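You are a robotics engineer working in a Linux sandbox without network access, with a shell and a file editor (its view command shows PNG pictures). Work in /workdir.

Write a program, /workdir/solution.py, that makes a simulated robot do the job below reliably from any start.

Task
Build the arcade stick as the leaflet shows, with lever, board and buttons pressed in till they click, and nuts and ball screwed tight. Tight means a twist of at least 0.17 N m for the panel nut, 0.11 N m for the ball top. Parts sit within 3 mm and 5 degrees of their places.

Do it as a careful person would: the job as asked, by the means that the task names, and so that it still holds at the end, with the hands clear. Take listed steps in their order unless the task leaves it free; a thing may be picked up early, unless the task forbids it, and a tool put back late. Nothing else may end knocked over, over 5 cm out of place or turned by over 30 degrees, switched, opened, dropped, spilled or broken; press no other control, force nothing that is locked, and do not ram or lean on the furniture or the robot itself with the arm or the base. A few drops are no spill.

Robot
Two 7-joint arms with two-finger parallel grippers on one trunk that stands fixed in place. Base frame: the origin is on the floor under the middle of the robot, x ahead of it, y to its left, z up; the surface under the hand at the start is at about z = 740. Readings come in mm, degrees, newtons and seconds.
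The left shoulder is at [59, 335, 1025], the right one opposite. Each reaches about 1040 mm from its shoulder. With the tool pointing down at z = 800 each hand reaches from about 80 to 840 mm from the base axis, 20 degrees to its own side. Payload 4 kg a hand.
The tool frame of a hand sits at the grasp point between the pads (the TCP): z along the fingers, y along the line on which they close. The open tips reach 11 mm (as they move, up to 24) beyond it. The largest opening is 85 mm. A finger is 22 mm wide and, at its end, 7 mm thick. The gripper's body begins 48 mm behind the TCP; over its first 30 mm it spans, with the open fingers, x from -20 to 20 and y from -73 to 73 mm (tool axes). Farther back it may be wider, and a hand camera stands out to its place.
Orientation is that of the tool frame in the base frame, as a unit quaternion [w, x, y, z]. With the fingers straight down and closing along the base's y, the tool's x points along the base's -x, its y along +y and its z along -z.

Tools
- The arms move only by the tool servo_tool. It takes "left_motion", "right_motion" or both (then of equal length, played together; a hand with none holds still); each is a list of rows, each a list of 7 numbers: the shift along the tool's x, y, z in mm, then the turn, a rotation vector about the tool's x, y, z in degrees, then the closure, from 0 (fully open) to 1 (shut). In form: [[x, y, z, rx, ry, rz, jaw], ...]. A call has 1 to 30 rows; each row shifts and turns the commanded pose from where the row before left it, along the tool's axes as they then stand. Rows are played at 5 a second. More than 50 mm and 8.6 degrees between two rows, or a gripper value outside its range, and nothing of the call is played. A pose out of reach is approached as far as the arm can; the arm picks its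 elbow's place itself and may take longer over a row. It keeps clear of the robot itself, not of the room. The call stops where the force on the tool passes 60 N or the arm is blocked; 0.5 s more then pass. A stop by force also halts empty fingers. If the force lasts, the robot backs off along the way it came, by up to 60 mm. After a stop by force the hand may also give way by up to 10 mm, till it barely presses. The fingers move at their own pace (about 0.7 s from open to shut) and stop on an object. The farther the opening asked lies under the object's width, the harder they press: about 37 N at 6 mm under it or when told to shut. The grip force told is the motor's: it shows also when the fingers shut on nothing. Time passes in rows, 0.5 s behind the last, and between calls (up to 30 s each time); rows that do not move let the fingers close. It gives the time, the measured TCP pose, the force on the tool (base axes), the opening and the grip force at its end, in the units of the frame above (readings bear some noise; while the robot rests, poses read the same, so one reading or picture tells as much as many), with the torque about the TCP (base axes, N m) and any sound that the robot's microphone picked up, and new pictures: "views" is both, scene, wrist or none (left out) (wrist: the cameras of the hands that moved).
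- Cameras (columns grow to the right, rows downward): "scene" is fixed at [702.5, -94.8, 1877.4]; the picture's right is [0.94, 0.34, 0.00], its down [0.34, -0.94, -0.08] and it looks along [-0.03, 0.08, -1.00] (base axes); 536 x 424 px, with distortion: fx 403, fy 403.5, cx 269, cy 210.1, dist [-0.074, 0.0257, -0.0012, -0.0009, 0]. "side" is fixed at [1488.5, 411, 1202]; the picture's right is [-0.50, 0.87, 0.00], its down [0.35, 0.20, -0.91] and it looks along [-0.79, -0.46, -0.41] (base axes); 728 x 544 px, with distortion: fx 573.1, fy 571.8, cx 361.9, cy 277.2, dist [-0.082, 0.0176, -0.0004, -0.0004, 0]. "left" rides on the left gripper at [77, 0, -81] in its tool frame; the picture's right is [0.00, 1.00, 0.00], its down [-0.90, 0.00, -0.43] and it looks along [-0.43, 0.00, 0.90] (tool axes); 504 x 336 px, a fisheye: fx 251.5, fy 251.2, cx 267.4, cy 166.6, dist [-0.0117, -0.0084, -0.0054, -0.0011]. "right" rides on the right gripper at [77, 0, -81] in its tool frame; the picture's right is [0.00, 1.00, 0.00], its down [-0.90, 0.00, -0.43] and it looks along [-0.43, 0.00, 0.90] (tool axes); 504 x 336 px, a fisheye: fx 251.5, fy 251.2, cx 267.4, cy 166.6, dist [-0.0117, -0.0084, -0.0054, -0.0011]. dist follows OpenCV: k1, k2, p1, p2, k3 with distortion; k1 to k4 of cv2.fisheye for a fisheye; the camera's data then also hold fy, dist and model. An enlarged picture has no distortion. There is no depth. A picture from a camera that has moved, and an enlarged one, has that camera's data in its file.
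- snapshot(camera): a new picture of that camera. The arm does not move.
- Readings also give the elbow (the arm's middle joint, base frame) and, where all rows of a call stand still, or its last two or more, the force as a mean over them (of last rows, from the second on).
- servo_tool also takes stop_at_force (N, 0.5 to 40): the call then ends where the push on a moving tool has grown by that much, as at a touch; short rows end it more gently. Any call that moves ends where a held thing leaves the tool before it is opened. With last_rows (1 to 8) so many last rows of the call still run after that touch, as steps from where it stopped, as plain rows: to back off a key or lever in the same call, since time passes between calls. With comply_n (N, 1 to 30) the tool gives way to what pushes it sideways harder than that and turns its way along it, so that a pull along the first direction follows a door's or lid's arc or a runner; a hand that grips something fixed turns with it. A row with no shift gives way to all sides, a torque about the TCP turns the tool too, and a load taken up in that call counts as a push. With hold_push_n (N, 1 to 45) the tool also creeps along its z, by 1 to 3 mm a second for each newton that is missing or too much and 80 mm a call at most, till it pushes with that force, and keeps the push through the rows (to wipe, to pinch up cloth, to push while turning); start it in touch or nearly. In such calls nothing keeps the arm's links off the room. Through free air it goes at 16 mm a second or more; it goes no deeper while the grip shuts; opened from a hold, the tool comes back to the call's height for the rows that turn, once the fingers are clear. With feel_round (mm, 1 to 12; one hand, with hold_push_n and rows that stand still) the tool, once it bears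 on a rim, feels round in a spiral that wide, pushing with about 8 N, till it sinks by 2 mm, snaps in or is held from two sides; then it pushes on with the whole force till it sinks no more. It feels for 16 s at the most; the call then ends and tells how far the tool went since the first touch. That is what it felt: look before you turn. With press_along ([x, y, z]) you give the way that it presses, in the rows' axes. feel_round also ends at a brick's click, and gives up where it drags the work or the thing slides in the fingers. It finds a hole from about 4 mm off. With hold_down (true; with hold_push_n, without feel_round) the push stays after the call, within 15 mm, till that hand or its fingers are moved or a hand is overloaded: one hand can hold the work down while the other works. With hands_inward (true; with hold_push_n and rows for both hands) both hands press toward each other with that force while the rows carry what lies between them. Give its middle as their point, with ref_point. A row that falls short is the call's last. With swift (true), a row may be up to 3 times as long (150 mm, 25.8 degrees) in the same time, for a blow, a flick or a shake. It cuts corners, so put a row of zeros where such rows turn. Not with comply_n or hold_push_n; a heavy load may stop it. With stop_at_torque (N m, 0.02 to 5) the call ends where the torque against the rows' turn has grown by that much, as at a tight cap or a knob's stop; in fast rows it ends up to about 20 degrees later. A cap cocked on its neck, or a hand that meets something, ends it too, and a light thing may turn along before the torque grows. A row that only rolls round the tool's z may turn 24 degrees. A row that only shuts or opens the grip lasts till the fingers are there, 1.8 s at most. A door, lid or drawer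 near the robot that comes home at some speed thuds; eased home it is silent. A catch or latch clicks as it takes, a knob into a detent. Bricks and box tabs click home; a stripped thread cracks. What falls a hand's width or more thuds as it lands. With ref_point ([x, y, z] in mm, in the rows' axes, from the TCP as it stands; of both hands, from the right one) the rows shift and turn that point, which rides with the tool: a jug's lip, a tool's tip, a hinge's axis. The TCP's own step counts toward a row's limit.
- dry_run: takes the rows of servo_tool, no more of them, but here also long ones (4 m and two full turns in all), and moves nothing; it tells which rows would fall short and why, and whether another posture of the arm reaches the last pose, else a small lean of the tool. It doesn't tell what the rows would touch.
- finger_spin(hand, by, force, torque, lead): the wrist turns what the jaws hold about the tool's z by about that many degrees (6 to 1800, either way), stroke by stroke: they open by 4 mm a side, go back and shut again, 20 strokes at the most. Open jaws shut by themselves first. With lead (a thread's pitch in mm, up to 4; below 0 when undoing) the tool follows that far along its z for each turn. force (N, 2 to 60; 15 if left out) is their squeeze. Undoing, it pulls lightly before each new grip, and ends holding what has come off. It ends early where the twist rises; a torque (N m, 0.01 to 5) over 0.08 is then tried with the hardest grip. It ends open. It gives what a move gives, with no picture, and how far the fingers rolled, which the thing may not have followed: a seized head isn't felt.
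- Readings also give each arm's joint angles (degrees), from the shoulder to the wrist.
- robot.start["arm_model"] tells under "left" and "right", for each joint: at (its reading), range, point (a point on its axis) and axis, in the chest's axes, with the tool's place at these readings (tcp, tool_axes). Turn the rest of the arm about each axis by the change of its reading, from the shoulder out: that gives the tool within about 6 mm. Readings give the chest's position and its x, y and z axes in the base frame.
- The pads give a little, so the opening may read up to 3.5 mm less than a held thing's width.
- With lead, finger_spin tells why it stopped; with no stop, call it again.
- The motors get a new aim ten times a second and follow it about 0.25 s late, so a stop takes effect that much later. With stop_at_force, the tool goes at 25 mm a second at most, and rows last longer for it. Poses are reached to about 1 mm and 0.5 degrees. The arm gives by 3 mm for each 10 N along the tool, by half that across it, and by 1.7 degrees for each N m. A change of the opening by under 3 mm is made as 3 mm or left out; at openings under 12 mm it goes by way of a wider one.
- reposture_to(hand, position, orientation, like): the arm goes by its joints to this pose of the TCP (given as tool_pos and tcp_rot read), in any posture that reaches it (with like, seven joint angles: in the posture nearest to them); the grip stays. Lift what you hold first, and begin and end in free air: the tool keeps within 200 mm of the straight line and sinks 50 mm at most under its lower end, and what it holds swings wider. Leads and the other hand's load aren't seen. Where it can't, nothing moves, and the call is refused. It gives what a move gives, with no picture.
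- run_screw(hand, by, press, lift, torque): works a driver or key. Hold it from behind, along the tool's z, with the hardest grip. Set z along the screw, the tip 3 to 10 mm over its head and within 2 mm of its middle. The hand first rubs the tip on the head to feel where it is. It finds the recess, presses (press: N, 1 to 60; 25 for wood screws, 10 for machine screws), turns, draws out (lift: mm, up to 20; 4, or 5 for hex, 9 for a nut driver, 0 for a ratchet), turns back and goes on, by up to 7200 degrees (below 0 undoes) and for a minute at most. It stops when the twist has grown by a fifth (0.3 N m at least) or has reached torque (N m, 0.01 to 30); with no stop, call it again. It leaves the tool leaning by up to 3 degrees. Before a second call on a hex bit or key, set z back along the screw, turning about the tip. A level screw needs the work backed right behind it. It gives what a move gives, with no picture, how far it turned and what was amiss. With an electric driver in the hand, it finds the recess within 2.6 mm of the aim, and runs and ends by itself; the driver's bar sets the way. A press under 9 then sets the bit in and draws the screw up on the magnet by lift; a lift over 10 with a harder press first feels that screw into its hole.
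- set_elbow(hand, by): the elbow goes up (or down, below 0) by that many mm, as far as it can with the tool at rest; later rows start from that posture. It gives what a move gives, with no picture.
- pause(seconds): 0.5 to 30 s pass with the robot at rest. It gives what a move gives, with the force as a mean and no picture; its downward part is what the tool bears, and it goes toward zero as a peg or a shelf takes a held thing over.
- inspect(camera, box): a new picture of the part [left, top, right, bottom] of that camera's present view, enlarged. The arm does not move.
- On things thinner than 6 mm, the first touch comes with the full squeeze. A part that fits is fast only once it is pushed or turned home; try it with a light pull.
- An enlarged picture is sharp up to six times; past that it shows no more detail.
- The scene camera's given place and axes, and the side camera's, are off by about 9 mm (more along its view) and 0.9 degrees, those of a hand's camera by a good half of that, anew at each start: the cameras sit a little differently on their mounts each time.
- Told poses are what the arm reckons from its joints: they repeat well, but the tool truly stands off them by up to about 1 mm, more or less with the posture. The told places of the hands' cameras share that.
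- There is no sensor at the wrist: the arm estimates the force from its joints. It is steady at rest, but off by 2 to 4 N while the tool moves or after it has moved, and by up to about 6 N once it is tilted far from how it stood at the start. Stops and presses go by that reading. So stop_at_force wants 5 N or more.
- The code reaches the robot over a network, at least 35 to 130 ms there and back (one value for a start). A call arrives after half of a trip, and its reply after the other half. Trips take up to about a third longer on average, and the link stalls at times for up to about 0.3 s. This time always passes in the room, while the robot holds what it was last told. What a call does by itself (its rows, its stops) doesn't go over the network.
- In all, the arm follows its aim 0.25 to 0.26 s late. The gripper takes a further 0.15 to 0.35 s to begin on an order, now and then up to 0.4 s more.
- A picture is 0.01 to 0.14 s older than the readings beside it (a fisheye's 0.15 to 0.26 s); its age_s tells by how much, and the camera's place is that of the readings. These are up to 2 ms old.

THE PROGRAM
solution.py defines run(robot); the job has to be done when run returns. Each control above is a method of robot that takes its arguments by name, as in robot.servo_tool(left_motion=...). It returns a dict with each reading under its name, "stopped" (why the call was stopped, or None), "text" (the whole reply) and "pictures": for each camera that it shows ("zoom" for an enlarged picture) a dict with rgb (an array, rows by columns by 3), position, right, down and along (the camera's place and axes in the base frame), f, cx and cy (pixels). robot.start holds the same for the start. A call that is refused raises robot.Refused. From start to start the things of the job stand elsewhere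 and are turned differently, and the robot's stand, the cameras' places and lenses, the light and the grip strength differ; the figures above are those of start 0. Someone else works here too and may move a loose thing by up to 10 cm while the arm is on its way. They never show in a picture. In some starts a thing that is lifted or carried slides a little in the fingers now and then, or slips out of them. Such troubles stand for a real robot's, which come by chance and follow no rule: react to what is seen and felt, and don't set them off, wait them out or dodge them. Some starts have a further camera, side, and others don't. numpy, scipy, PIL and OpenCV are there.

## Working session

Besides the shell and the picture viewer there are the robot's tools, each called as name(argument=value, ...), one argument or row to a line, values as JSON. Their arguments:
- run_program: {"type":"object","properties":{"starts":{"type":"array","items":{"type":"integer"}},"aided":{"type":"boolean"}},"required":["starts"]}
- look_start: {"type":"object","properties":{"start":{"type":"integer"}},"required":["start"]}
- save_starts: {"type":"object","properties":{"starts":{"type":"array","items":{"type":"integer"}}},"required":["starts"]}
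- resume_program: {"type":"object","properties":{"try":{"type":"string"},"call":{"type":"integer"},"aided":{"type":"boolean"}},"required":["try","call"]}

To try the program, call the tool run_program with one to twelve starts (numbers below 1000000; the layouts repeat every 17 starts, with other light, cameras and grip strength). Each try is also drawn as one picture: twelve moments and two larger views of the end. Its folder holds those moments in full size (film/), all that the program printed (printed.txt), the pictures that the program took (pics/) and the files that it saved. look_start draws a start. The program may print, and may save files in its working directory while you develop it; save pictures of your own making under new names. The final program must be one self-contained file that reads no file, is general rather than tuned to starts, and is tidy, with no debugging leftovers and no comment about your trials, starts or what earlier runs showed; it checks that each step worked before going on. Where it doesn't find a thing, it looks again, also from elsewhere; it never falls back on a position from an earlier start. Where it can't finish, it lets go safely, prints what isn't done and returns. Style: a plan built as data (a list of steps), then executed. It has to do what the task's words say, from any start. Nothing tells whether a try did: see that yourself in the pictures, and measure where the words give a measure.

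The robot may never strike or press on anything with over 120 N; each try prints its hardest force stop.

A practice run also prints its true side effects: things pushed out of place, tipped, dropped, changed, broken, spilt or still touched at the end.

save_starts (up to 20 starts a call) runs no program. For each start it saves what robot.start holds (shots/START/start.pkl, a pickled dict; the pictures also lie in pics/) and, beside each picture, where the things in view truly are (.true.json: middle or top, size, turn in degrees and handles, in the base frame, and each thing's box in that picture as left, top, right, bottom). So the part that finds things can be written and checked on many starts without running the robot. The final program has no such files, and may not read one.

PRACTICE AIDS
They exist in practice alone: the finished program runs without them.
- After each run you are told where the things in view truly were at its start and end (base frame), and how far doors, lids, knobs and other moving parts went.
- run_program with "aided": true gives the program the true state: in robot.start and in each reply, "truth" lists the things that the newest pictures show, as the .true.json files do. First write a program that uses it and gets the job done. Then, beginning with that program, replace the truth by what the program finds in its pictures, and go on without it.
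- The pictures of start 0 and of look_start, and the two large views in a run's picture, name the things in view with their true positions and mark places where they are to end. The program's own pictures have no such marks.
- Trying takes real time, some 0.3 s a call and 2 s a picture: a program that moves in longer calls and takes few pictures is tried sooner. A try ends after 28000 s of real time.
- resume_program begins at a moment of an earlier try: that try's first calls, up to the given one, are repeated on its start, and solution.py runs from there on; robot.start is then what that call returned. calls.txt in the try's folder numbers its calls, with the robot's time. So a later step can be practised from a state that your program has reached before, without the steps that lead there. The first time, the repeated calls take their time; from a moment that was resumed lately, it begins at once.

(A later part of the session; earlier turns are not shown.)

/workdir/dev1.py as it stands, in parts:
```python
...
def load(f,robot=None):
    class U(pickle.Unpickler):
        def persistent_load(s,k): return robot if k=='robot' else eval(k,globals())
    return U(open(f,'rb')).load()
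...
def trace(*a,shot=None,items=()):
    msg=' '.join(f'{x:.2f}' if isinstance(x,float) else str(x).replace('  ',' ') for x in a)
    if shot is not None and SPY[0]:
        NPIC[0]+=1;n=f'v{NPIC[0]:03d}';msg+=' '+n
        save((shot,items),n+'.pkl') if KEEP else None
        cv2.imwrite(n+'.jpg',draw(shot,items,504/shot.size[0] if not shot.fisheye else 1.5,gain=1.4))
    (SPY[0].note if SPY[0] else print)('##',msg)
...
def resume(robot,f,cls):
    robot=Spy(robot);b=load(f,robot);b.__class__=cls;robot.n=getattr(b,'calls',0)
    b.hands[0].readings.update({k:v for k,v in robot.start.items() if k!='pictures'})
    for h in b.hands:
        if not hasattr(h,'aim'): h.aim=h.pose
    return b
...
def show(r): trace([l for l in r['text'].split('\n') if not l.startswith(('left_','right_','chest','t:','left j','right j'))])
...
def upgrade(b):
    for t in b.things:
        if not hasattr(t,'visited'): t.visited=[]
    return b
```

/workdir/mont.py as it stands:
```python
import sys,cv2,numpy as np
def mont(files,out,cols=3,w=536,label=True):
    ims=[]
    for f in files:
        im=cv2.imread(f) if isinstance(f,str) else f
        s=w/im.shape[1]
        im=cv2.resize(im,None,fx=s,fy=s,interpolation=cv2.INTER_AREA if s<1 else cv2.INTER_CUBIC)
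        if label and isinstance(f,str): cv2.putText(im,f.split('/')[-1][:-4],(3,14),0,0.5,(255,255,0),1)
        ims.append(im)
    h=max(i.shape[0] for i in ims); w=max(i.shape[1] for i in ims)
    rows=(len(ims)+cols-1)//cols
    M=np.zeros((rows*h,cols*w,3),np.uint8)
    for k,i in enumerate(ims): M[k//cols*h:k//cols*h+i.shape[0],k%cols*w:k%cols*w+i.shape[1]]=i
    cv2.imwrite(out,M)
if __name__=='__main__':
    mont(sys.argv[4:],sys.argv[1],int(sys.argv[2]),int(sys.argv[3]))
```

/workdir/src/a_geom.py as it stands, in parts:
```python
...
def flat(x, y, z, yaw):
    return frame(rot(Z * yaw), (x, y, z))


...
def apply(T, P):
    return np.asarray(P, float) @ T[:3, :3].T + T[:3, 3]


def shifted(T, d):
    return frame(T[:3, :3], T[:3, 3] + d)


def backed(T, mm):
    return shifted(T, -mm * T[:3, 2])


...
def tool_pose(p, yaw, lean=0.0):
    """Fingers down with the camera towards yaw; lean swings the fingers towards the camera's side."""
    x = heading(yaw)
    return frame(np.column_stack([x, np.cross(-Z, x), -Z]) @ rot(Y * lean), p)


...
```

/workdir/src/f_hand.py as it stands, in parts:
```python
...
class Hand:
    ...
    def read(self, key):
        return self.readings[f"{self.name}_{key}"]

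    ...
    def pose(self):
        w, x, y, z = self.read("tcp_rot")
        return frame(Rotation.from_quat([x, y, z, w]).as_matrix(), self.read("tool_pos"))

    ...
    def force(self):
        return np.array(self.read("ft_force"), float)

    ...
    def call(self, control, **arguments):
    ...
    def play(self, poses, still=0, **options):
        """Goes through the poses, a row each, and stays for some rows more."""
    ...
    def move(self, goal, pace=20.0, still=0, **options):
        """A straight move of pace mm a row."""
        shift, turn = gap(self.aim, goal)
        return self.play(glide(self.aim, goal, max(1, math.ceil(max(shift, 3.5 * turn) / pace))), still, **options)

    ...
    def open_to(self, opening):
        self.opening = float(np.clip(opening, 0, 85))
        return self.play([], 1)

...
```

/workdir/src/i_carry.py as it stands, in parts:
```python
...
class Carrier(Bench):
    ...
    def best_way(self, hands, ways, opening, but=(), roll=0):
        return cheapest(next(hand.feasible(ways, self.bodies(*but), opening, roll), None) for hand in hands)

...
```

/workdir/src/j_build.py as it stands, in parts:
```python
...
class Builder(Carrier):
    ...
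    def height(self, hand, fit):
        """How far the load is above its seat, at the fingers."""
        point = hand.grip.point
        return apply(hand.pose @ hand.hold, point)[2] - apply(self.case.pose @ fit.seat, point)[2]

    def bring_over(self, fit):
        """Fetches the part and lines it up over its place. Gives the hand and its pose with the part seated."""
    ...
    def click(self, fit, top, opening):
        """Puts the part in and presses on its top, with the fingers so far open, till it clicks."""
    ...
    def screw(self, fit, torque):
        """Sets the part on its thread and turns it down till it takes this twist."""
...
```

```bash
cd /workdir && cat > solution.py <<'EOF'
exec(open('/workdir/dev1.py').read())
def curve(b,h,step,n):
    h.open_to(0);h.play([],4);z0=h.read('torque')[2];out=[]
    for i in range(n):
        h.play([h.aim@flat(0,0,0,step)],4);out.append(round(h.read('torque')[2]-z0,2))
        if h.sounds: out.append(str(h.sounds));h.sounds.clear()
    trace('curve',z0,out);h.open_to(50);h.move(backed(h.aim,70))
def run(robot):
    b=upgrade(resume(robot,'/workdir/runs/023_start3/s14.pkl',Builder))
    for s in SMALL_HOLES[1:]: b.click(Fit('small button',flat(*s,DECK-27,0),27,13),34,0)
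    b.lay(Fit('sleeve',flat(*LEVER_AT,43,0),53,0))
    b.lay(Fit('dust cover',flat(*LEVER_AT,DECK,0),42,0))
    b.screw(Fit('ball',flat(*LEVER_AT,104.8,0),9,4),.17)
    h=next(h for h in b.hands if not h.parked)
    h.move(backed(h.aim,-70),8,1,stop_at_force=10)
    curve(b,h,2,30)
    P=apply(b.case.pose,(*STUDS[1],DECK+6))
    w=b.best_way(b.hands,[Way([backed(tool_pose(P,y),tip(25)-2.5+u) for u in (90,0)]) for y in range(0,360,30)],40,[],70)
    b.go(w);h=w.hand;h.open_to(40);h.move(w.poses[1],8,1,stop_at_force=10)
    curve(b,h,2,30)
EOF
```

```text
(no output)
```

resume_program(
  try="023_start3",
  call=711,
)

```text
start 3: the program ran to its end; ended at 2012 s after 231 calls; force stops 0; side effects: none; picture: runs/024_start3/film.png
truly, at the start (base frame, mm): arcade stick case middle [628.0, -26.0, 773.0], turned 101.0 degrees; top panel middle [964.0, 34.0, 754.0], turned 160.0 degrees; shaft sleeve middle [326.0, -187.0, 760.0], turned -37.0 degrees; dust cover middle [434.0, -155.0, 746.0], turned 144.0 degrees; lever unit middle [901.0, -247.0, 766.0], turned -49.0 degrees; encoder board middle [1009.0, -222.0, 746.0], turned 85.0 degrees; arcade button middle [480.0, -11.0, 757.0], turned -158.0 degrees; arcade button middle [477.0, 100.0, 757.0], turned -65.0 degrees; arcade button middle [428.0, 236.0, 757.0], turned -10.0 degrees; arcade button middle [402.0, 161.0, 757.0], turned 96.0 degrees; arcade button middle [339.0, 204.0, 757.0], turned 138.0 degrees; arcade button middle [466.0, -90.0, 757.0], turned -65.0 degrees; arcade button middle [318.0, -44.0, 757.0], turned 33.0 degrees; arcade button middle [375.0, 76.0, 757.0], turned -25.0 degrees; small button middle [820.0, -134.0, 753.0], turned -127.0 degrees; small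 button middle [313.0, -295.0, 753.0], turned 171.0 degrees
truly, at the end (base frame, mm): arcade stick case middle [629.0, -26.0, 773.0], turned 102.0 degrees; top panel middle [628.0, -27.0, 792.0], turned 101.0 degrees; shaft sleeve middle [668.0, -102.0, 806.0], turned -57.0 degrees; dust cover middle [668.0, -102.0, 800.0], turned 77.0 degrees; lever unit middle [668.0, -102.0, 793.0], turned 101.0 degrees; encoder board middle [602.0, -103.0, 760.0], turned 102.0 degrees; arcade button middle [688.0, -35.0, 785.0], turned -143.0 degrees; arcade button middle [649.0, -43.0, 785.0], turned -84.0 degrees; arcade button middle [629.0, -8.0, 785.0], turned -30.0 degrees; arcade button middle [668.0, 0.0, 785.0], turned 19.0 degrees; arcade button middle [621.0, 31.0, 785.0], turned -174.0 degrees; arcade button middle [660.0, 39.0, 785.0], turned -13.0 degrees; arcade button middle [620.0, 70.0, 785.0], turned 75.0 degrees; arcade button middle [659.0, 78.0, 785.0], turned 46.0 degrees; small button middle [570.0, -20.0, 785.0], turned -77.0 degrees; small button middle [562.0, 19.0, 785.0], turned 58.0 degrees
```

```bash
cd /workdir && ./lg 024 "." 400 | grep -E "##|finger_spin|STOP|heard" | cut -c1-330
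```

```text
## stage small button left 28 [ 0.26 -0.03 -0.97] [-0.22 0.13 -0.97] [429.67 36.53 751.59]
## locate small button 0.73 [-0.47 2.06 0. ] 1.42 v001
## took small button 27.50 28
## load small button [0.72 0.71 0.72] [-0.09 0.3  0.45] [0.12 2.84 0.53] v002
732 t1556.7 S 9r[7,0,21.9,-0,-0,-0]j1.00 saf=7 -> l [410.1,48.7,772.1] F[1.9,-0.1,0.2] w27.5 g38.4 STOP stopped in row 7 (left hand): the force on the tool changed by as much as was asked; the commanded pose now lies on the row's line, as far along as the tool got ["stopped in row 7 (left hand): the force on the tool changed by 
## stage small button right 28 [ 0.41 -0.23 -0.88] [ 0.42 -0.73 -0.54] [444.96 -14.93 740. ]
## locate small button 0.80 [ 0.62 -4.03 0. ] 0.66 v003
## took small button 27.20 28
## load small button [0.76 0.67 0.78] [-0.25 0.13 0.17] [-0.41 -0.64 -0.65] v004
754 t1601.5 S 9r[-19.4,0.3,12.3,0,0,-0]j1.00 saf=7 -> r [437.4,-1.2,776.7] F[0.3,-1.6,2.2] w27.2 g39.0 STOP stopped in row 8 (right hand): the force on the tool changed by as much as was asked; the commanded pose now lies on the row's line, as far along as the tool got ["stopped in row 8 (right hand): the force on the tool chang
## locate small button 0.90 [ 0.33 -0.64 0. ] 0.00 v005
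## took small button 27.50 28
## locate case 0.88 [ 1.58 -0.62 1.3 ] 0.02 v006
## seat 0.84 [-0.58 0.22 0. ] [628.31 -27.21] 101.77 v007
## load small button [0.72 0.72 0.42] [-0.56 0.14 1.25] [-0.28 0.63 -0. ] v008
## down 12.00 [-0.25 0.55]
## touch 1.77
## pressed 20 1.47 []
782 t1647.6 S 10r[0,0,0,0,0,0]j1.00 hold_push_n=32 -> r [562,18.2,825.3] F[-6.6,-9.1,32.3] w0.0 g29.2  ['heard: snap']
## pressed 32 0.37 ['snap']
## built small button 0.86 [-0.79 0.43 -0.42] v009
## checkpoint s15 787
## locate sleeve 0.96 [-0.72 0.81 0. ] 0.00 v010
## took sleeve 13.30 14
## locate case 0.87 [-0.52 0.5  1.7 ] 0.05 v011
## seat 0.85 [-0.23 -0.58 0. ] [627.55 -27.3 ] 101.83 v012
## load sleeve [0.91 0.91 0.43] [-0.1  0.06 -0.44] [-0.01 0.  -0. ] v013
808 t1683.8 S 21r[-0.1,0.1,59.8,0,0,0]j1.00 saf=7 -> r [668.1,-102.4,872.5] F[-1.6,-1.7,1.5] w13.3 g38.2 STOP stopped in row 8 (right hand): the force on the tool changed by as much as was asked; the commanded pose now lies on the row's line, as far along as the tool got ["stopped in row 8 (right hand): the force on the tool cha
## down 42.20 [-0.41 0.09]
809 t1689.1 S 10r[0,0,0,0,0,0]j1.00 hold_push_n=9 feel_round=4 press_along=[0, 0, 1] -> r [667.3,-101.8,831.1] F[0.8,0,1.4] w13.3 g38.9 STOP stopped in row 10 (right hand): it sank and bears again, or is held from two sides; the commanded pose is now the measured one ['the right tool went since the first touch: [-0.8, 0.5, -41.4
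## felt 0.80 [-1.21 0.69]
## built sleeve 0.94 [-0.97 0.22 -0.12] v014
## checkpoint s16 814
## locate dust cover 0.83 [-0.97 -0.39 0. ] 0.00 v015
## took dust cover 18.40 19.20
## locate case 0.86 [-0.22 0.48 1.52] 0.05 v016
## seat 0.89 [-0.19 -0.43 0. ] [627.14 -27.25] 101.88 v017
## load dust cover [0.86 0.86 0.76] [-0.59 0.02 -0.19] [ 0.01 -0.82 0. ] v018
835 t1725.8 S 18r[-0.8,-0.1,49.1,0,0,0]j1.00 saf=7 -> r [668.7,-102.6,853.2] F[-0.1,-0.2,0.5] w18.4 g39.2 STOP stopped in row 9 (right hand): the force on the tool changed by as much as was asked; the commanded pose now lies on the row's line, as far along as the tool got ["stopped in row 9 (right hand): the force on the tool ch
## down 31.19 [ 0.93 -0.24]
836 t1736.7 S 10r[0,0,0,0,0,0]j1.00 hold_push_n=9 feel_round=4 press_along=[-0, -0, 1] -> r [668.5,-100.9,821.8] F[0.7,-0.7,4.4] w18.4 g38.4 STOP stopped in row 10 (right hand): it sank and bears again, or is held from two sides; the commanded pose is now the measured one ['the right tool went since the first touch: [-0.4, 1.4, 
## felt -0.21 [0.73 1.46]
## built dust cover 0.87 [0.89 1.68 0.88] v019
## checkpoint s17 841
## locate ball 0.98 [-2.58 0.33 0. ] 0.00 v020
## took ball 34.30 35
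## locate case 0.84 [-0.14 0.74 1.68] 0.17 v021
## seat 0.84 [ 0.1 -0.56 0. ] [627.11 -27.06] 102.05 v022
## load ball [0.9 0.9 0.9] [-0.74 -0.06 1.71] [ 0.01 -0.56 0. ] v023
862 t1770.0 S 5r[-0.1,-0,12,0,0,0]j1.00 saf=7 -> r [668,-102.1,863.1] F[-1.5,0.1,0.8] w34.3 g38.4  ['heard: pop']
## down 3.29 [-0.07 -0.17]
863 t1836.3 finger_spin by=1080 lead=1.0 torque=0.2 -> r [666.1,-102.2,863.8] F[1,-1,-1.1] w50.3 g0.0  ['fingers rolled: 920.0', 'strokes: 6']
## spun 2.56 3.29 [-1.9 -0.1  3.99] ['pop']
865 t1892.1 finger_spin by=1080 lead=1.0 torque=0.2 -> r [667.6,-102,860] F[-0.3,-0.3,-0.1] w49.3 g0.1 STOP the twist at the wrist rose to the torque asked for ['fingers rolled: 502.0', 'strokes: 5', 'stopped: the twist at the wrist rose to the torque asked for']
## spun 3.95 3.29 [-0.4  0.1  0.19] ['pop']
## built ball 0.94 [ 0.64 -0.04 -1.78] v024
## checkpoint s18 870
## curve 0.12 [0.05, "['pop']", 0.51, 0.89, 0.9, 0.88, 0.92, 1.03, 1, 0.89, 0.78, 0.86, 0.68, 0.5, 0.38, 0.39, 0.61, 0.71, 0.89, 0.97, 0.8, 1.01, 0.93, 0.71, 0.81, 0.86, 0.71, 0.72, 0.61, 0.67, 0.78]
## curve 0.13 [0.49, 0.28, 0.41, 0.52, 0.19, 0.2, 0.15, -0.01, 0.1, -0.01, 0.08, 0.3, 0.12, 0.08, -0.1, -0.03, -0.12, -0.13, 0.11, 0.03, -0.03, -0.08, -0.12, 0.35, 0.45, 0.33, 0.55, 0.69, 0.6, 0.51]
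```

```bash
cd /workdir && grep -h -o "heard: [a-z, ]*" runs/*/log.txt | sort | uniq -c; grep -H "heard: pop" runs/*/log.txt | cut -c1-150; ./lg 024 "checkpoint s17" 190 | sed -n '13,40p'; cat runs/024_start3/printed.txt | tail -5
```

```text
      1 heard: pop
     13 heard: snap
runs/024_start3/log.txt:862 t1770.0 servo_tool right=5r[-0.1,-0.0,12.0,0.0,0.0,0.0]j1.00 stop_at_force=7 -> r [668.0,-102.1,863.1] F[-1.5,0.1,0.8] M[0
854 t1760.7 S 1r[0,0,0,0,0,0]j1.00 -> r [654.4,-114.5,923.9] F[1.2,-0.1,-0.3] w34.3 g39.1  
## locate case 0.84 [-0.14 0.74 1.68] 0.17 v021
856 t1764.8 S 1r[0,0,0,0,0,0]j1.00 cpu3.3 -> r [654.5,-114.4,923.9] F[1.3,-0.1,-0.3] w34.3 g38.8  
## seat 0.84 [ 0.1 -0.56 0. ] [627.11 -27.06] 102.05 v022
858 t1766.3 S 1r[0,0,0,0,0,0]j1.00 cpu0.7 -> r [654.5,-114.4,923.9] F[1.3,-0.1,-0.2] w34.3 g38.8  
## load ball [0.9 0.9 0.9] [-0.74 -0.06 1.71] [ 0.01 -0.56 0. ] v023
860 t1767.3 S 2r[18.4,-0.1,25,-0,0.6,-0.2]j1.00 -> r [668.6,-101.8,898.2] F[0.2,0.3,1.1] w34.3 g38.9  
861 t1768.5 S 3r[-0.2,-0.1,24,-0,0,0]j1.00 -> r [668.1,-102.2,874.8] F[1,0.3,1.5] w34.3 g39.0  
862 t1770.0 S 5r[-0.1,-0,12,0,0,0]j1.00 saf=7 -> r [668,-102.1,863.1] F[-1.5,0.1,0.8] w34.3 g38.4  ['heard: pop']
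## down 3.29 [-0.07 -0.17]
863 t1836.3 finger_spin by=1080 lead=1.0 torque=0.2 -> r [666.1,-102.2,863.8] F[1,-1,-1.1] w50.3 g0.0  ['fingers rolled: 920.0', 'strokes: 6']
## spun 2.56 3.29 [-1.9 -0.1  3.99] ['pop']
864 t1837.0 S 1r[-1.7,-0.6,4,0,0,0]j0.41 -> r [668,-102.6,859.4] F[0.9,0.4,0.8] w50.3 g0.0  
865 t1892.1 finger_spin by=1080 lead=1.0 torque=0.2 -> r [667.6,-102,860] F[-0.3,-0.3,-0.1] w49.3 g0.1 STOP the twist at the wrist rose to the torque asked for ['fingers rolled: 502.0', 'str
## spun 3.95 3.29 [-0.4  0.1  0.19] ['pop']
866 t1892.8 S 1r[0,0,0,0,0,0]j0.42 -> r [667.6,-102,860] F[-0.2,-0.6,0] w49.3 g0.1  
867 t1894.6 S 6r[0.4,-1,-70,0,0,0]j0.42 -> r [667.6,-102.7,930.2] F[-0.7,-0.3,0.4] w49.3 g0.0  
## built ball 0.94 [ 0.64 -0.04 -1.78] v024
## checkpoint s18 870
871 t1900.1 S 10r[0,-0,70,0,0,0]j0.00 saf=10 -> r [668.6,-101.9,859.9] F[-0.4,-0.8,-1.4] w85.3 g0.1  
872 t1901.6 S 1r[0,0,0,0,0,0]j1.00 -> r [668.6,-101.9,860.3] F[-0.7,-1,-1.4] w34.0 g39.0  
873 t1903.0 S 4r[0,0,0,0,0,0]j1.00 -> r [668.6,-101.9,860.3] F[-0.6,-0.9,-0.9] w34.0 g38.4  
874 t1904.5 S 5r[0,0,0,0,0,2]j1.00 -> r [668.5,-101.8,860.3] F[-1.4,-2.4,-0.6] w34.0 g38.6  
875 t1906.1 S 5r[0,0,0,0,0,2]j1.00 -> r [668.5,-101.8,860.3] F[-0.1,-2.6,0.1] w34.0 g38.6  
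876 t1907.6 S 5r[0,0,0,-0,0,2]j1.00 -> r [668.6,-102,860.3] F[-1.2,-1.2,0.1] w34.0 g39.4  
877 t1909.2 S 5r[0,0,0,0,0,2]j1.00 -> r [668.5,-102.2,860.2] F[-0.6,-2.2,-0.2] w34.3 g39.0  
878 t1910.7 S 5r[0,0,0,-0,0,2]j1.00 -> r [668.4,-103.1,860.2] F[-0.3,-0.8,-0.8] w34.3 g38.6  
879 t1912.2 S 5r[0,0,0,0,-0,2]j1.00 -> r [668.7,-103.2,860.2] F[-2,-3,1.2] w34.7 g39.6  
```

```bash
cd /workdir && python3 mont.py tmp/m.png 4 1400 runs/024_start3/v0{12,13,14,18,19,22,23,24}.jpg
```

```text
(no output)
```

View /workdir/tmp/m.png

```text
read_image /workdir/tmp/m.png failed: ret.returncode=1, ret.stderr=b'convert: the picture is 5600x2800 pixels; each side may be at most 4096\n'
```

```bash
cd /workdir && python3 mont.py tmp/m.png 4 340 runs/024_start3/v0{12,13,14,18,19,22,23,24}.jpg; sed -n '/^862/p' runs/024_start3/log.txt
```

```text
862 t1770.0 servo_tool right=5r[-0.1,-0.0,12.0,0.0,0.0,0.0]j1.00 stop_at_force=7 -> r [668.0,-102.1,863.1] F[-1.5,0.1,0.8] M[0.16,-0.37,0.13] w34.3 g38.4  ['heard: pop'] keys{'heard': 'pop'}
```

View /workdir/tmp/m.png

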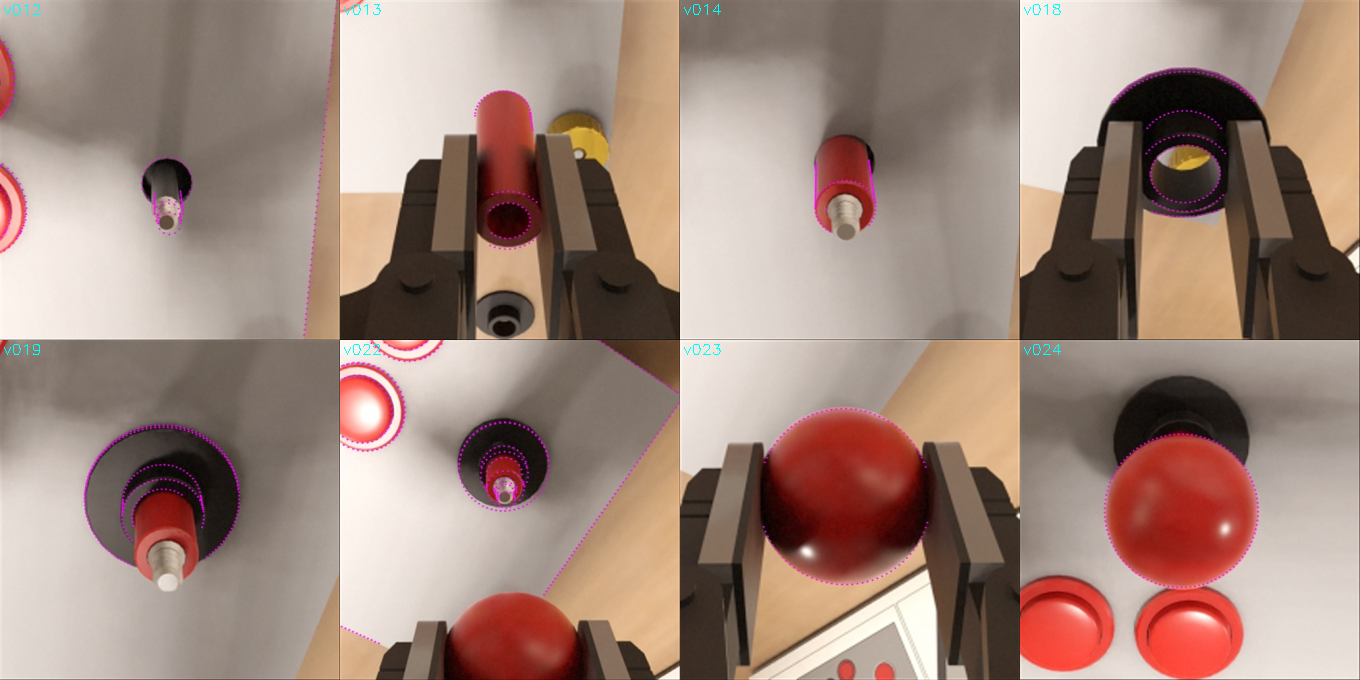

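```bash
cd /workdir && python3 -c "
import json,glob
d=json.load(open(glob.glob('shots/3/pics/*scene.true.json')[0]));print(d.keys());print([t for t in d['things'] if 'lever' in t['name']])"; grep -E "^(86[0-9]|87[0-5]) " runs/024_start3/log.txt | grep -o -E "^[0-9]+|M\[[^]]*\]" | paste -s -d' '
cat > solution.py <<'EOF'
exec(open('/workdir/dev1.py').read())
def tr(b,label):
    r=b.robot.snapshot(camera='scene');o={t['name']:(t['centre'],t.get('tilt')) for t in r['truth'] if t['name'] in('lever unit','shaft sleeve','dust cover','top panel')}
    r=b.robot.snapshot(camera='right');o.update({t['name']:(t['centre'],t.get('tilt')) for t in r['truth'] if t['name'] in('lever unit','shaft sleeve','dust cover','top panel')})
    trace(label,o)
def run(robot):
    b=upgrade(resume(robot,'/workdir/runs/023_start3/s14.pkl',Builder));tr(b,'start')
    b.lay(Fit('sleeve',flat(*LEVER_AT,43,0),53,0));tr(b,'sleeve')
    b.lay(Fit('dust cover',flat(*LEVER_AT,DECK,0),42,0));tr(b,'cover')
    fit=Fit('ball',flat(*LEVER_AT,104.8,0),9,4)
    h,goal=b.bring_over(fit)
    for z in (11,9,8,7,6,5,4,3,2,1):
        h.move(shifted(goal,Z*z),3,4);trace(z,b.height(h,fit),h.force,h.read('torque'),h.sounds);tr(b,'')
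        if h.force[2]>12: break
EOF
```

```text
dict_keys(['time_s', 'things'])
[{'name': 'lever unit', 'centre': [901.0, -247.0, 766.0], 'size': [52.0, 52.0, 88.0], 'yaw': -49.0, 'tilt': 90, 'foot_top_z': [740.0, 792.0], 'box': [115, 210, 148, 233]}]
860 M[0.31,-0.07,0.07] 861 M[0.22,-0.05,0.05] 862 M[0.16,-0.37,0.13] 863 M[0.35,0.0,-0.03] 864 M[0.25,0.07,0.03] 865 M[0.26,-0.15,0.16] 866 M[0.3,-0.14,0.16] 867 M[0.39,-0.23,0.13] 868 M[0.27,-0.25,0.12] 869 M[0.27,-0.25,0.12] 870 871 M[0.19,-0.26,0.12] 872 M[0.2,-0.27,0.11] 873 M[0.18,-0.25,0.12] 874 M[0.39,-0.25,0.17] 875 M[0.39,-0.1,0.63]
```

resume_program(
  try="023_start3",
  call=711,
  aided=true,
)

```text
start 3: the program ran to its end; ended at 1644 s after 108 calls; force stops 0; side effects: as ball is still touched; picture: runs/025_start3/film.png
truly, at the start (base frame, mm): arcade stick case middle [628.0, -26.0, 773.0], turned 101.0 degrees; top panel middle [964.0, 34.0, 754.0], turned 160.0 degrees; shaft sleeve middle [326.0, -187.0, 760.0], turned -37.0 degrees; dust cover middle [434.0, -155.0, 746.0], turned 144.0 degrees; lever unit middle [901.0, -247.0, 766.0], turned -49.0 degrees; encoder board middle [1009.0, -222.0, 746.0], turned 85.0 degrees; arcade button middle [480.0, -11.0, 757.0], turned -158.0 degrees; arcade button middle [477.0, 100.0, 757.0], turned -65.0 degrees; arcade button middle [428.0, 236.0, 757.0], turned -10.0 degrees; arcade button middle [402.0, 161.0, 757.0], turned 96.0 degrees; arcade button middle [339.0, 204.0, 757.0], turned 138.0 degrees; arcade button middle [466.0, -90.0, 757.0], turned -65.0 degrees; arcade button middle [318.0, -44.0, 757.0], turned 33.0 degrees; arcade button middle [375.0, 76.0, 757.0], turned -25.0 degrees; small button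 middle [820.0, -134.0, 753.0], turned -127.0 degrees; small button middle [313.0, -295.0, 753.0], turned 171.0 degrees
truly, at the end (base frame, mm): arcade stick case middle [629.0, -26.0, 773.0], turned 102.0 degrees; top panel middle [628.0, -27.0, 792.0], turned 101.0 degrees; shaft sleeve middle [669.0, -102.0, 804.0], turned -128.0 degrees; dust cover middle [670.0, -101.0, 800.0], turned 97.0 degrees; lever unit middle [669.0, -102.0, 792.0], turned 102.0 degrees; arcade button middle [688.0, -36.0, 785.0], turned -143.0 degrees; arcade button middle [649.0, -43.0, 785.0], turned -84.0 degrees; arcade button middle [629.0, -8.0, 785.0], turned -30.0 degrees; arcade button middle [668.0, 0.0, 785.0], turned 18.0 degrees; arcade button middle [621.0, 30.0, 785.0], turned -174.0 degrees; arcade button middle [660.0, 38.0, 785.0], turned -13.0 degrees; arcade button middle [620.0, 70.0, 785.0], turned 75.0 degrees; arcade button middle [659.0, 78.0, 785.0], turned 45.0 degrees; small button middle [570.0, -20.0, 785.0], turned -77.0 degrees; small button middle [313.0, -295.0, 753.0], turned 171.0 degrees; panel nut middle [595.0, -151.0, 800.0], turned -58.0 degrees
```

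```bash
cd /workdir && ./lg 025 "." 400 | grep -E "##|heard" | sed "s/shaft sleeve/sl/;s/lever unit/lv/;s/dust cover/dc/;s/'top panel[^)]*)//" | cut -c1-200
```

```text
## start {, 'sl': ([326, -187, 760], 0), 'dc': ([434, -155, 746], 0), 'lv': ([668, -102, 792], 0)}
## locate sleeve 0.97 [1.01 0.11 0. ] 0.00 v001
## took sleeve 13.60 14
## locate case 0.82 [-0.87 -0.3  2.04] 0.17 v002
## seat 0.88 [ 0.2 -0.15 0. ] [626.64 -27.26] 101.96 v003
## load sleeve [0.86 0.86 0.29] [-0.2  0.11 -1.13] [ 0.24 0.04 -0. ] v004
## down 0.90 [ 0.57 -0.32]
## built sleeve 0.93 [ 0.29 -0.86 -0.27] v005
## checkpoint s15 739
## sleeve {, 'sl': ([669, -102, 805], 0), 'dc': ([434, -155, 746], 0), 'lv': ([668, -102, 792], 0)}
## locate dc 0.84 [-0.34 -0.2  0. ] 0.00 v006
## took dc 19.70 19.20
## locate case 0.84 [ 0.01 -0.16 1.85] 0.06 v007
## seat 0.89 [ 0.32 -0.14 0. ] [626.98 -27.55] 102.02 v008
## load dc [0.87 0.87 0.87] [-0.14 0.28 -0.46] [-0.01 -0.65 -0. ] v009
## down 30.51 [0.66 0.24]
## felt -0.69 [2.46 0.64]
## built dc 0.85 [1.61 0.76 0.6 ] v010
## checkpoint s16 768
## cover {, 'sl': ([669, -101, 805], 0), 'dc': ([670, -101, 800], 0), 'lv': ([669, -101, 792], 0)}
## locate ball 0.98 [-2.88 0.1  0. ] 0.00 v011
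## took ball 34.30 35
## locate case 0.83 [0.08 0.66 1.63] 0.03 v012
## seat 0.84 [ 0.  -0.49 0. ] [627.07 -27.38] 101.99 v013
## load ball [0.89 0.88 0.88] [-1.28 0.04 1.19] [-0.  -0.78 -0. ] v014
## 11 11.18 [-0.6 -0.7 0.9] [0.46, -0.17, 0.06] []
##  {, 'sl': ([669, -101, 805], 0), 'dc': ([670, -101, 800], 0), 'lv': ([669, -101, 792], 0)}
## 9 9.38 [-0.8 0.5 2.1] [0.2, -0.03, 0.11] []
##  {, 'sl': ([669, -101, 805], 0), 'dc': ([670, -101, 800], 0), 'lv': ([669, -101, 792], 0)}
## 8 8.18 [-0.6 -0.2 1.9] [0.19, -0.11, 0.17] []
##  {, 'sl': ([669, -101, 805], 0), 'dc': ([670, -101, 800], 0), 'lv': ([669, -101, 792], 0)}
## 7 7.18 [-1. -0.9 2.6] [0.3, -0.06, 0.11] []
##  {, 'sl': ([669, -101, 805], 0), 'dc': ([670, -101, 800], 0), 'lv': ([669, -101, 792], 0)}
## 6 5.88 [-0.2 -0.9 1.9] [0.31, 0.08, 0.09] []
##  {, 'sl': ([669, -101, 805], 0), 'dc': ([670, -101, 800], 0), 'lv': ([669, -101, 792], 0)}
## 5 4.68 [ 0.1 -0.4 1.8] [0.26, 0.11, 0.1] []
##  {, 'sl': ([669, -101, 805], 0), 'dc': ([670, -101, 800], 0), 'lv': ([669, -101, 792], 0)}
## 4 3.78 [-0.6 -0.5 2. ] [0.38, 0.02, 0.02] []
##  {, 'sl': ([669, -101, 805], 0), 'dc': ([670, -101, 800], 0), 'lv': ([669, -101, 792], 0)}
811 t1640.3 S 5r[-0,0,1,0,0,0]j1.00 -> r [668.6,-101.9,862.2] F[-1,-1,0.6] w34.3 g38.9  ['heard: pop']
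## 3 2.38 [-1. -1.  0.6] [0.28, 0.02, 0.05] ['pop']
##  {, 'sl': ([669, -102, 805], 0), 'dc': ([670, -101, 800], 0), 'lv': ([669, -102, 792], 0)}
## 2 2.28 [-0.9 -0.9 1.3] [0.26, 0.04, 0.05] ['pop']
##  {, 'sl': ([669, -102, 805], 0), 'dc': ([670, -101, 800], 0), 'lv': ([669, -102, 792], 0)}
## 1 2.28 [-1.1 -0.7 3.7] [0.23, 0.02, 0.05] ['pop']
##  {, 'sl': ([669, -102, 804], 0), 'dc': ([670, -101, 800], 0), 'lv': ([669, -102, 792], 0)}
```

```bash
cd /workdir && cat > solution.py <<'EOF'
exec(open('/workdir/dev1.py').read())
def tr(b,label):
    o={}
    for c in ('scene','right'):
        r=b.robot.snapshot(camera=c);o.update({t['name'][:5]:(t['centre'][2],t['foot_top_z']) for t in r['truth'] if t['name'] in('lever unit','shaft sleeve','arcade stick case') or 'ball' in t['name']})
    h=b.hands[1];trace(label,h.pose[2,3],h.force,h.sounds,o)
def run(robot):
    b=upgrade(resume(robot,'/workdir/runs/023_start3/s14.pkl',Builder));tr(b,'start')
    b.lay(Fit('sleeve',flat(*LEVER_AT,43,0),53,0));tr(b,'sleeve')
    fit=Fit('ball',flat(*LEVER_AT,104.8,0),9,4)
    h,goal=b.bring_over(fit)
    for z in (9,5,4.5,4,3.5,3,2.5,2):
        h.move(shifted(goal,Z*z),3,4);trace(z,b.height(h,fit),h.force,h.read('torque'),h.sounds)
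    tr(b,'engaged')
    for i in range(4):
        h.move(shifted(h.aim,Z*.8),3,4);tr(b,'pull')
    h.move(shifted(h.aim,-Z*3.2),3,4)
    for f in (10,20,35):
        h.play([],10,hold_push_n=f);tr(b,f'push {f}')
    h.play([],10,hold_push_n=1);tr(b,'eased')
    for i in range(4):
        h.move(shifted(h.aim,Z*.8),3,4);tr(b,'pull')
EOF
```

```text
(no output)
```

resume_program(
  try="023_start3",
  call=711,
  aided=true,
)

```text
start 3: the program ran to its end; ended at 1624 s after 97 calls; force stops 0; side effects: as ball is still touched; picture: runs/026_start3/film.png
truly, at the start (base frame, mm): arcade stick case middle [628.0, -26.0, 773.0], turned 101.0 degrees; top panel middle [964.0, 34.0, 754.0], turned 160.0 degrees; shaft sleeve middle [326.0, -187.0, 760.0], turned -37.0 degrees; dust cover middle [434.0, -155.0, 746.0], turned 144.0 degrees; lever unit middle [901.0, -247.0, 766.0], turned -49.0 degrees; encoder board middle [1009.0, -222.0, 746.0], turned 85.0 degrees; arcade button middle [480.0, -11.0, 757.0], turned -158.0 degrees; arcade button middle [477.0, 100.0, 757.0], turned -65.0 degrees; arcade button middle [428.0, 236.0, 757.0], turned -10.0 degrees; arcade button middle [402.0, 161.0, 757.0], turned 96.0 degrees; arcade button middle [339.0, 204.0, 757.0], turned 138.0 degrees; arcade button middle [466.0, -90.0, 757.0], turned -65.0 degrees; arcade button middle [318.0, -44.0, 757.0], turned 33.0 degrees; arcade button middle [375.0, 76.0, 757.0], turned -25.0 degrees; small button middle [820.0, -134.0, 753.0], turned -127.0 degrees; small button middle [313.0, -295.0, 753.0], turned 171.0 degrees
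truly, at the end (base frame, mm): arcade stick case middle [628.0, -26.0, 773.0], turned 102.0 degrees; top panel middle [628.0, -27.0, 792.0], turned 101.0 degrees; shaft sleeve middle [668.0, -102.0, 805.0], turned -116.0 degrees; dust cover middle [434.0, -155.0, 746.0], turned 144.0 degrees; lever unit middle [668.0, -102.0, 792.0], turned 102.0 degrees; arcade button middle [688.0, -36.0, 785.0], turned -143.0 degrees; arcade button middle [649.0, -43.0, 785.0], turned -84.0 degrees; arcade button middle [628.0, -8.0, 785.0], turned -30.0 degrees; arcade button middle [668.0, 0.0, 785.0], turned 18.0 degrees; arcade button middle [621.0, 30.0, 785.0], turned -174.0 degrees; arcade button middle [660.0, 38.0, 785.0], turned -13.0 degrees; arcade button middle [620.0, 70.0, 785.0], turned 75.0 degrees; arcade button middle [659.0, 78.0, 785.0], turned 45.0 degrees; small button middle [570.0, -20.0, 785.0], turned -77.0 degrees; small button middle [313.0, -295.0, 753.0], turned 171.0 degrees; panel nut middle [595.0, -151.0, 800.0], turned -58.0 degrees
```

```bash
cd /workdir && ./lg 026 "checkpoint" 400 | grep -E "##|heard" | cut -c1-200
```

```text
## checkpoint s15 739
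## sleeve 898.80 [ 0.4 -1.4 0.9] [] {'arcad': (773, [740, 806]), 'shaft': (805, [784, 825]), 'lever': (792, [748, 836])}
## locate ball 0.98 [-2.99 0.61 0. ] 0.00 v006
## took ball 34.70 35
## locate case 0.84 [0.26 0.39 1.87] 0.07 v007
## seat 0.92 [ 0.36 -0.4  0. ] [627.08 -27.26] 101.83 v008
## load ball [0.84 0.84 0.84] [-0.66 -0.04 0.95] [ 0.  -0.32 0. ] v009
## 9 9.40 [ 1.2 -0.7 1.8] [0.24, 0.04, 0.34] []
## 5 5.10 [0.3 0. 0.4] [0.02, 0.07, 0.17] []
## 4.50 5.00 [0.3 0.1 0.4] [0.01, 0.07, 0.17] []
## 4 3.80 [ 0.3 -0.2 0.3] [0.15, -0.01, 0.21] []
## 3.50 3.90 [ 0.5 -0.2 0.5] [0.16, 0.01, 0.2] []
## 3 2.40 [ 1.2 -0.1 -0.2] [0.13, 0.02, 0.11] []
## 2.50 2.40 [ 1.  0. -0.5] [0.13, 0.03, 0.11] []
## 2 2.40 [ 0.9 -0.5 0.9] [0.1, 0.05, 0.11] []
## engaged 862.50 [ 0.9 -0.5 0.9] [] {'arcad': (773, [740, 806]), 'shaft': (805, [784, 825]), 'lever': (792, [748, 836])}
## pull 862.50 [ 1. -0.9 1. ] [] {'arcad': (773, [740, 806]), 'shaft': (805, [784, 825]), 'lever': (792, [748, 836])}
## pull 862.50 [ 1.3 -0.7 -1.4] [] {'arcad': (773, [740, 806]), 'shaft': (805, [784, 825]), 'lever': (792, [748, 836])}
## pull 865.10 [ 0.7 -0.7 0.3] [] {'arcad': (773, [740, 806]), 'shaft': (805, [784, 825]), 'lever': (792, [748, 836])}
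## pull 865.90 [ 0.2 -0.1 0.2] [] {'arcad': (773, [740, 806]), 'shaft': (805, [784, 825]), 'lever': (792, [748, 836])}
## push 10 862.50 [-0.4 -2.1 9.9] [] {'arcad': (773, [740, 806]), 'shaft': (805, [784, 825]), 'lever': (792, [748, 836])}
## push 20 862.50 [-3.5 -3.3 20.5] [] {'arcad': (773, [740, 806]), 'shaft': (805, [784, 825]), 'lever': (792, [748, 836])}
## push 35 862.40 [-9.8 -6.1 34.9] [] {'arcad': (773, [740, 806]), 'shaft': (805, [784, 825]), 'lever': (792, [748, 836])}
## eased 863.50 [ 2.4 -0.7 0.8] [] {'arcad': (773, [740, 806]), 'shaft': (805, [784, 825]), 'lever': (792, [748, 836])}
## pull 864.40 [ 1.6 -0.2 1.1] [] {'arcad': (773, [740, 806]), 'shaft': (805, [784, 825]), 'lever': (792, [748, 836])}
## pull 864.30 [ 1.8 -0.1 1.2] [] {'arcad': (773, [740, 806]), 'shaft': (805, [784, 825]), 'lever': (792, [748, 836])}
## pull 865.10 [ 1.6 -0.5 1.5] [] {'arcad': (773, [740, 806]), 'shaft': (805, [784, 825]), 'lever': (792, [748, 836])}
## pull 866.20 [1.5 0.2 1.4] [] {'arcad': (773, [740, 806]), 'shaft': (805, [784, 825]), 'lever': (792, [748, 836])}
```

```bash
cd /workdir && cat > solution.py <<'EOF'
exec(open('/workdir/dev1.py').read())
def tr(b,label):
    o={}
    for c in ('scene','right'):
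        r=b.robot.snapshot(camera=c);o.update({t['name'][:5]:t['foot_top_z'] for t in r['truth'] if t['name'] in('lever unit','shaft sleeve','arcade stick case','dust cover') or 'ball' in t['name']})
    h=b.hands[1];trace(label,h.pose[2,3],h.force,h.sounds,o)
def run(robot):
    b=upgrade(resume(robot,'/workdir/runs/023_start3/s14.pkl',Builder));tr(b,'start')
    b.lay(Fit('sleeve',flat(*LEVER_AT,43,0),53,0));tr(b,'sleeve')
    b.lay(Fit('dust cover',flat(*LEVER_AT,DECK,0),42,0));tr(b,'cover')
    fit=Fit('ball',flat(*LEVER_AT,104.8,0),9,4)
    h,goal=b.bring_over(fit)
    for z in (9,6,5,4.5,4,3.5,3,2.5,2):
        h.move(shifted(goal,Z*z),3,4);trace(z,b.height(h,fit),h.force,h.read('torque'),h.sounds)
    tr(b,'engaged')
    for f in (10,20,38):
        h.play([],10,hold_push_n=f);tr(b,f'push {f}')
    h.play([],10,hold_push_n=1);tr(b,'eased');h.load=None
    for i in range(3):
        r=h.call("finger_spin",hand=h.name,by=1080,lead=1.0,torque=.17);show(r);tr(b,'spun');h.aim=h.pose;h.opening=h.width
        if r['stopped']: break
        h.move(shifted(goal,-Z*0.5))
    h.open_to(0)
    for i in range(5):
        h.move(shifted(h.aim,Z*.7),3,4);tr(b,'pull')
    h.move(shifted(h.aim,-Z*3.5),3,4)
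    for f in (20,38):
        h.play([],10,hold_push_n=f);tr(b,f'push {f}')
    h.play([],10,hold_push_n=1);h.open_to(60);h.move(backed(h.aim,70));tr(b,'end')
EOF
```

```text
(no output)
```

resume_program(
  try="023_start3",
  call=711,
  aided=true,
)

```text
start 3: the program ran to its end; ended at 1762 s after 137 calls; force stops 0; side effects: none; picture: runs/027_start3/film.png
truly, at the start (base frame, mm): arcade stick case middle [628.0, -26.0, 773.0], turned 101.0 degrees; top panel middle [964.0, 34.0, 754.0], turned 160.0 degrees; shaft sleeve middle [326.0, -187.0, 760.0], turned -37.0 degrees; dust cover middle [434.0, -155.0, 746.0], turned 144.0 degrees; lever unit middle [901.0, -247.0, 766.0], turned -49.0 degrees; encoder board middle [1009.0, -222.0, 746.0], turned 85.0 degrees; arcade button middle [480.0, -11.0, 757.0], turned -158.0 degrees; arcade button middle [477.0, 100.0, 757.0], turned -65.0 degrees; arcade button middle [428.0, 236.0, 757.0], turned -10.0 degrees; arcade button middle [402.0, 161.0, 757.0], turned 96.0 degrees; arcade button middle [339.0, 204.0, 757.0], turned 138.0 degrees; arcade button middle [466.0, -90.0, 757.0], turned -65.0 degrees; arcade button middle [318.0, -44.0, 757.0], turned 33.0 degrees; arcade button middle [375.0, 76.0, 757.0], turned -25.0 degrees; small button middle [820.0, -134.0, 753.0], turned -127.0 degrees; small button middle [313.0, -295.0, 753.0], turned 171.0 degrees
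truly, at the end (base frame, mm): arcade stick case middle [634.0, -29.0, 773.0], turned 104.0 degrees; top panel middle [634.0, -29.0, 792.0], turned 104.0 degrees; shaft sleeve middle [680.0, -102.0, 808.0], turned -142.0 degrees; dust cover middle [679.0, -102.0, 800.0], turned 83.0 degrees; lever unit middle [678.0, -102.0, 795.0], turned 104.0 degrees; arcade button middle [694.0, -35.0, 785.0], turned -141.0 degrees; arcade button middle [656.0, -45.0, 785.0], turned -82.0 degrees; arcade button middle [634.0, -10.0, 785.0], turned -27.0 degrees; arcade button middle [672.0, 0.0, 785.0], turned 21.0 degrees; arcade button middle [624.0, 28.0, 785.0], turned -172.0 degrees; arcade button middle [663.0, 38.0, 785.0], turned -11.0 degrees; arcade button middle [622.0, 67.0, 785.0], turned 77.0 degrees; arcade button middle [660.0, 77.0, 785.0], turned 48.0 degrees; small button middle [575.0, -24.0, 785.0], turned -74.0 degrees; small button middle [313.0, -295.0, 753.0], turned 171.0 degrees; panel nut middle [606.0, -154.0, 800.0], turned -56.0 degrees
```

```bash
cd /workdir && ./lg 027 "checkpoint" 400 | grep -E "##|heard" | cut -c1-170
```

```text
## checkpoint s15 739
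## sleeve 898.90 [ 0.3 -0.2 -1. ] [] {'arcad': [740, 806], 'shaft': [784, 825], 'dust ': [740, 751], 'lever': [748, 836]}
## locate dust cover 0.83 [-0.28 -0.34 0. ] 0.00 v006
## took dust cover 19.70 19.20
## locate case 0.84 [-0.32 0.29 1.93] 0.10 v007
## seat 0.88 [ 0.36 -0.01 0. ] [626.68 -27.17] 101.98 v008
## load dust cover [0.86 0.86 0.86] [-0.08 -0.05 -0.57] [ 0.05 -0.63 0. ] v009
## down 31.00 [0.76 0.66]
## felt -0.60 [ 1.16 -1.24]
## built dust cover 0.86 [ 0.94 -1.  0.77] v010
## checkpoint s16 768
## cover 891.20 [0.6 0.2 1. ] [] {'arcad': [740, 806], 'shaft': [784, 825], 'dust ': [794, 805], 'lever': [748, 836]}
## locate ball 0.98 [-2.78 0.07 0. ] 0.00 v011
## took ball 34.30 35
## locate case 0.84 [0.28 0.34 1.67] 0.10 v012
## seat 0.90 [ 0.25 -0.47 0. ] [627.21 -27.31] 101.89 v013
## load ball [0.89 0.9 0.9 ] [-1.12 0.21 1.26] [-0.02 -0.67 -0.01] v014
## 9 9.29 [ 0.1 -0.8 -0.1] [0.21, 0.2, 0.23] []
## 6 6.49 [ 0.1 -0.2 0.4] [0.09, 0.01, 0.09] []
## 5 4.99 [-0.2 -0.8 1.8] [0.22, 0.07, 0.04] []
## 4.50 4.99 [-0.2 -0.9 1.7] [0.22, 0.07, 0.04] []
## 4 4.19 [-0.2 0.3 2.9] [0.03, 0.03, 0.11] []
## 3.50 4.19 [0. 0.4 2.9] [0.02, 0.06, 0.11] []
## 3 2.59 [-1.7 -0.5 1.9] [0.06, -0.09, 0.32] []
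## 2.50 2.49 [-2.1 -0.5 1.7] [0.03, -0.11, 0.35] []
799 t1643.0 S 5r[-0,0,0.5,0,0,-0]j1.00 -> r [668.4,-102,862.6] F[0,-1,3.3] w34.3 g38.3  ['heard: pop']
## 2 2.59 [ 0. -1.  3.3] [0.11, -0.13, 0.32] ['pop']
## engaged 862.60 [ 0. -1.  3.3] ['pop'] {'arcad': [740, 806], 'shaft': [784, 825], 'dust ': [794, 805], 'lever': [748, 836]}
## push 10 862.60 [-1.6 -1.5 9. ] ['pop'] {'arcad': [740, 806], 'shaft': [784, 825], 'dust ': [794, 805], 'lever': [748, 836]}
## push 20 862.50 [-4.8 -2. 19.3] ['pop'] {'arcad': [740, 806], 'shaft': [784, 825], 'dust ': [794, 805], 'lever': [748, 836]}
## push 38 862.60 [-7.2 -3.3 36.8] ['pop'] {'arcad': [740, 806], 'shaft': [785, 826], 'dust ': [794, 805], 'lever': [748, 838]}
## eased 863.40 [ 2.2 -0.4 0.8] ['pop'] {'arcad': [740, 806], 'shaft': [785, 827], 'dust ': [794, 805], 'lever': [749, 838]}
## ['fingers rolled: 920.0', 'strokes: 6']
## spun 863.20 [-0.6 1.  1.3] ['pop'] {'arcad': [740, 806], 'shaft': [785, 826], 'dust ': [794, 805], 'lever': [749, 837]}
## ['fingers rolled: 0.0', 'strokes: 0', 'stopped: the grip shut on nothing']
## spun 856.70 [ 0.6 -0.4 1.7] ['pop'] {'arcad': [740, 806], 'shaft': [787, 830], 'dust ': [794, 807], 'lever': [748, 845]}
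## pull 857.70 [ 0.8 -0.3 1.3] ['pop'] {'arcad': [740, 806], 'shaft': [787, 830], 'dust ': [794, 807], 'lever': [748, 844]}
## pull 857.70 [ 0.9 -0.1 1.2] ['pop'] {'arcad': [740, 806], 'shaft': [787, 830], 'dust ': [794, 807], 'lever': [748, 844]}
## pull 858.80 [ 0.1 -0.8 -0.6] ['pop'] {'arcad': [740, 806], 'shaft': [787, 830], 'dust ': [794, 807], 'lever': [748, 844]}
## pull 859.70 [ 0.1 -0.9 -0.6] ['pop'] {'arcad': [740, 806], 'shaft': [787, 830], 'dust ': [794, 807], 'lever': [748, 844]}
## pull 859.70 [ 0.2 -0.8 -0.4] ['pop'] {'arcad': [740, 806], 'shaft': [787, 830], 'dust ': [794, 807], 'lever': [748, 844]}
## push 20 820.70 [-9.8 -2.5 16.6] ['pop'] {'arcad': [740, 806], 'shaft': [786, 830], 'dust ': [794, 807], 'lever': [748, 844]}
## push 38 819.60 [-19.3 -4.1 37.5] ['pop'] {'arcad': [740, 806], 'shaft': [786, 829], 'dust ': [794, 806], 'lever': [748, 844]}
## end 891.60 [ 0. -2.1 -0.5] ['pop'] {'arcad': [740, 806], 'shaft': [786, 829], 'dust ': [794, 806], 'lever': [748, 843]}
```

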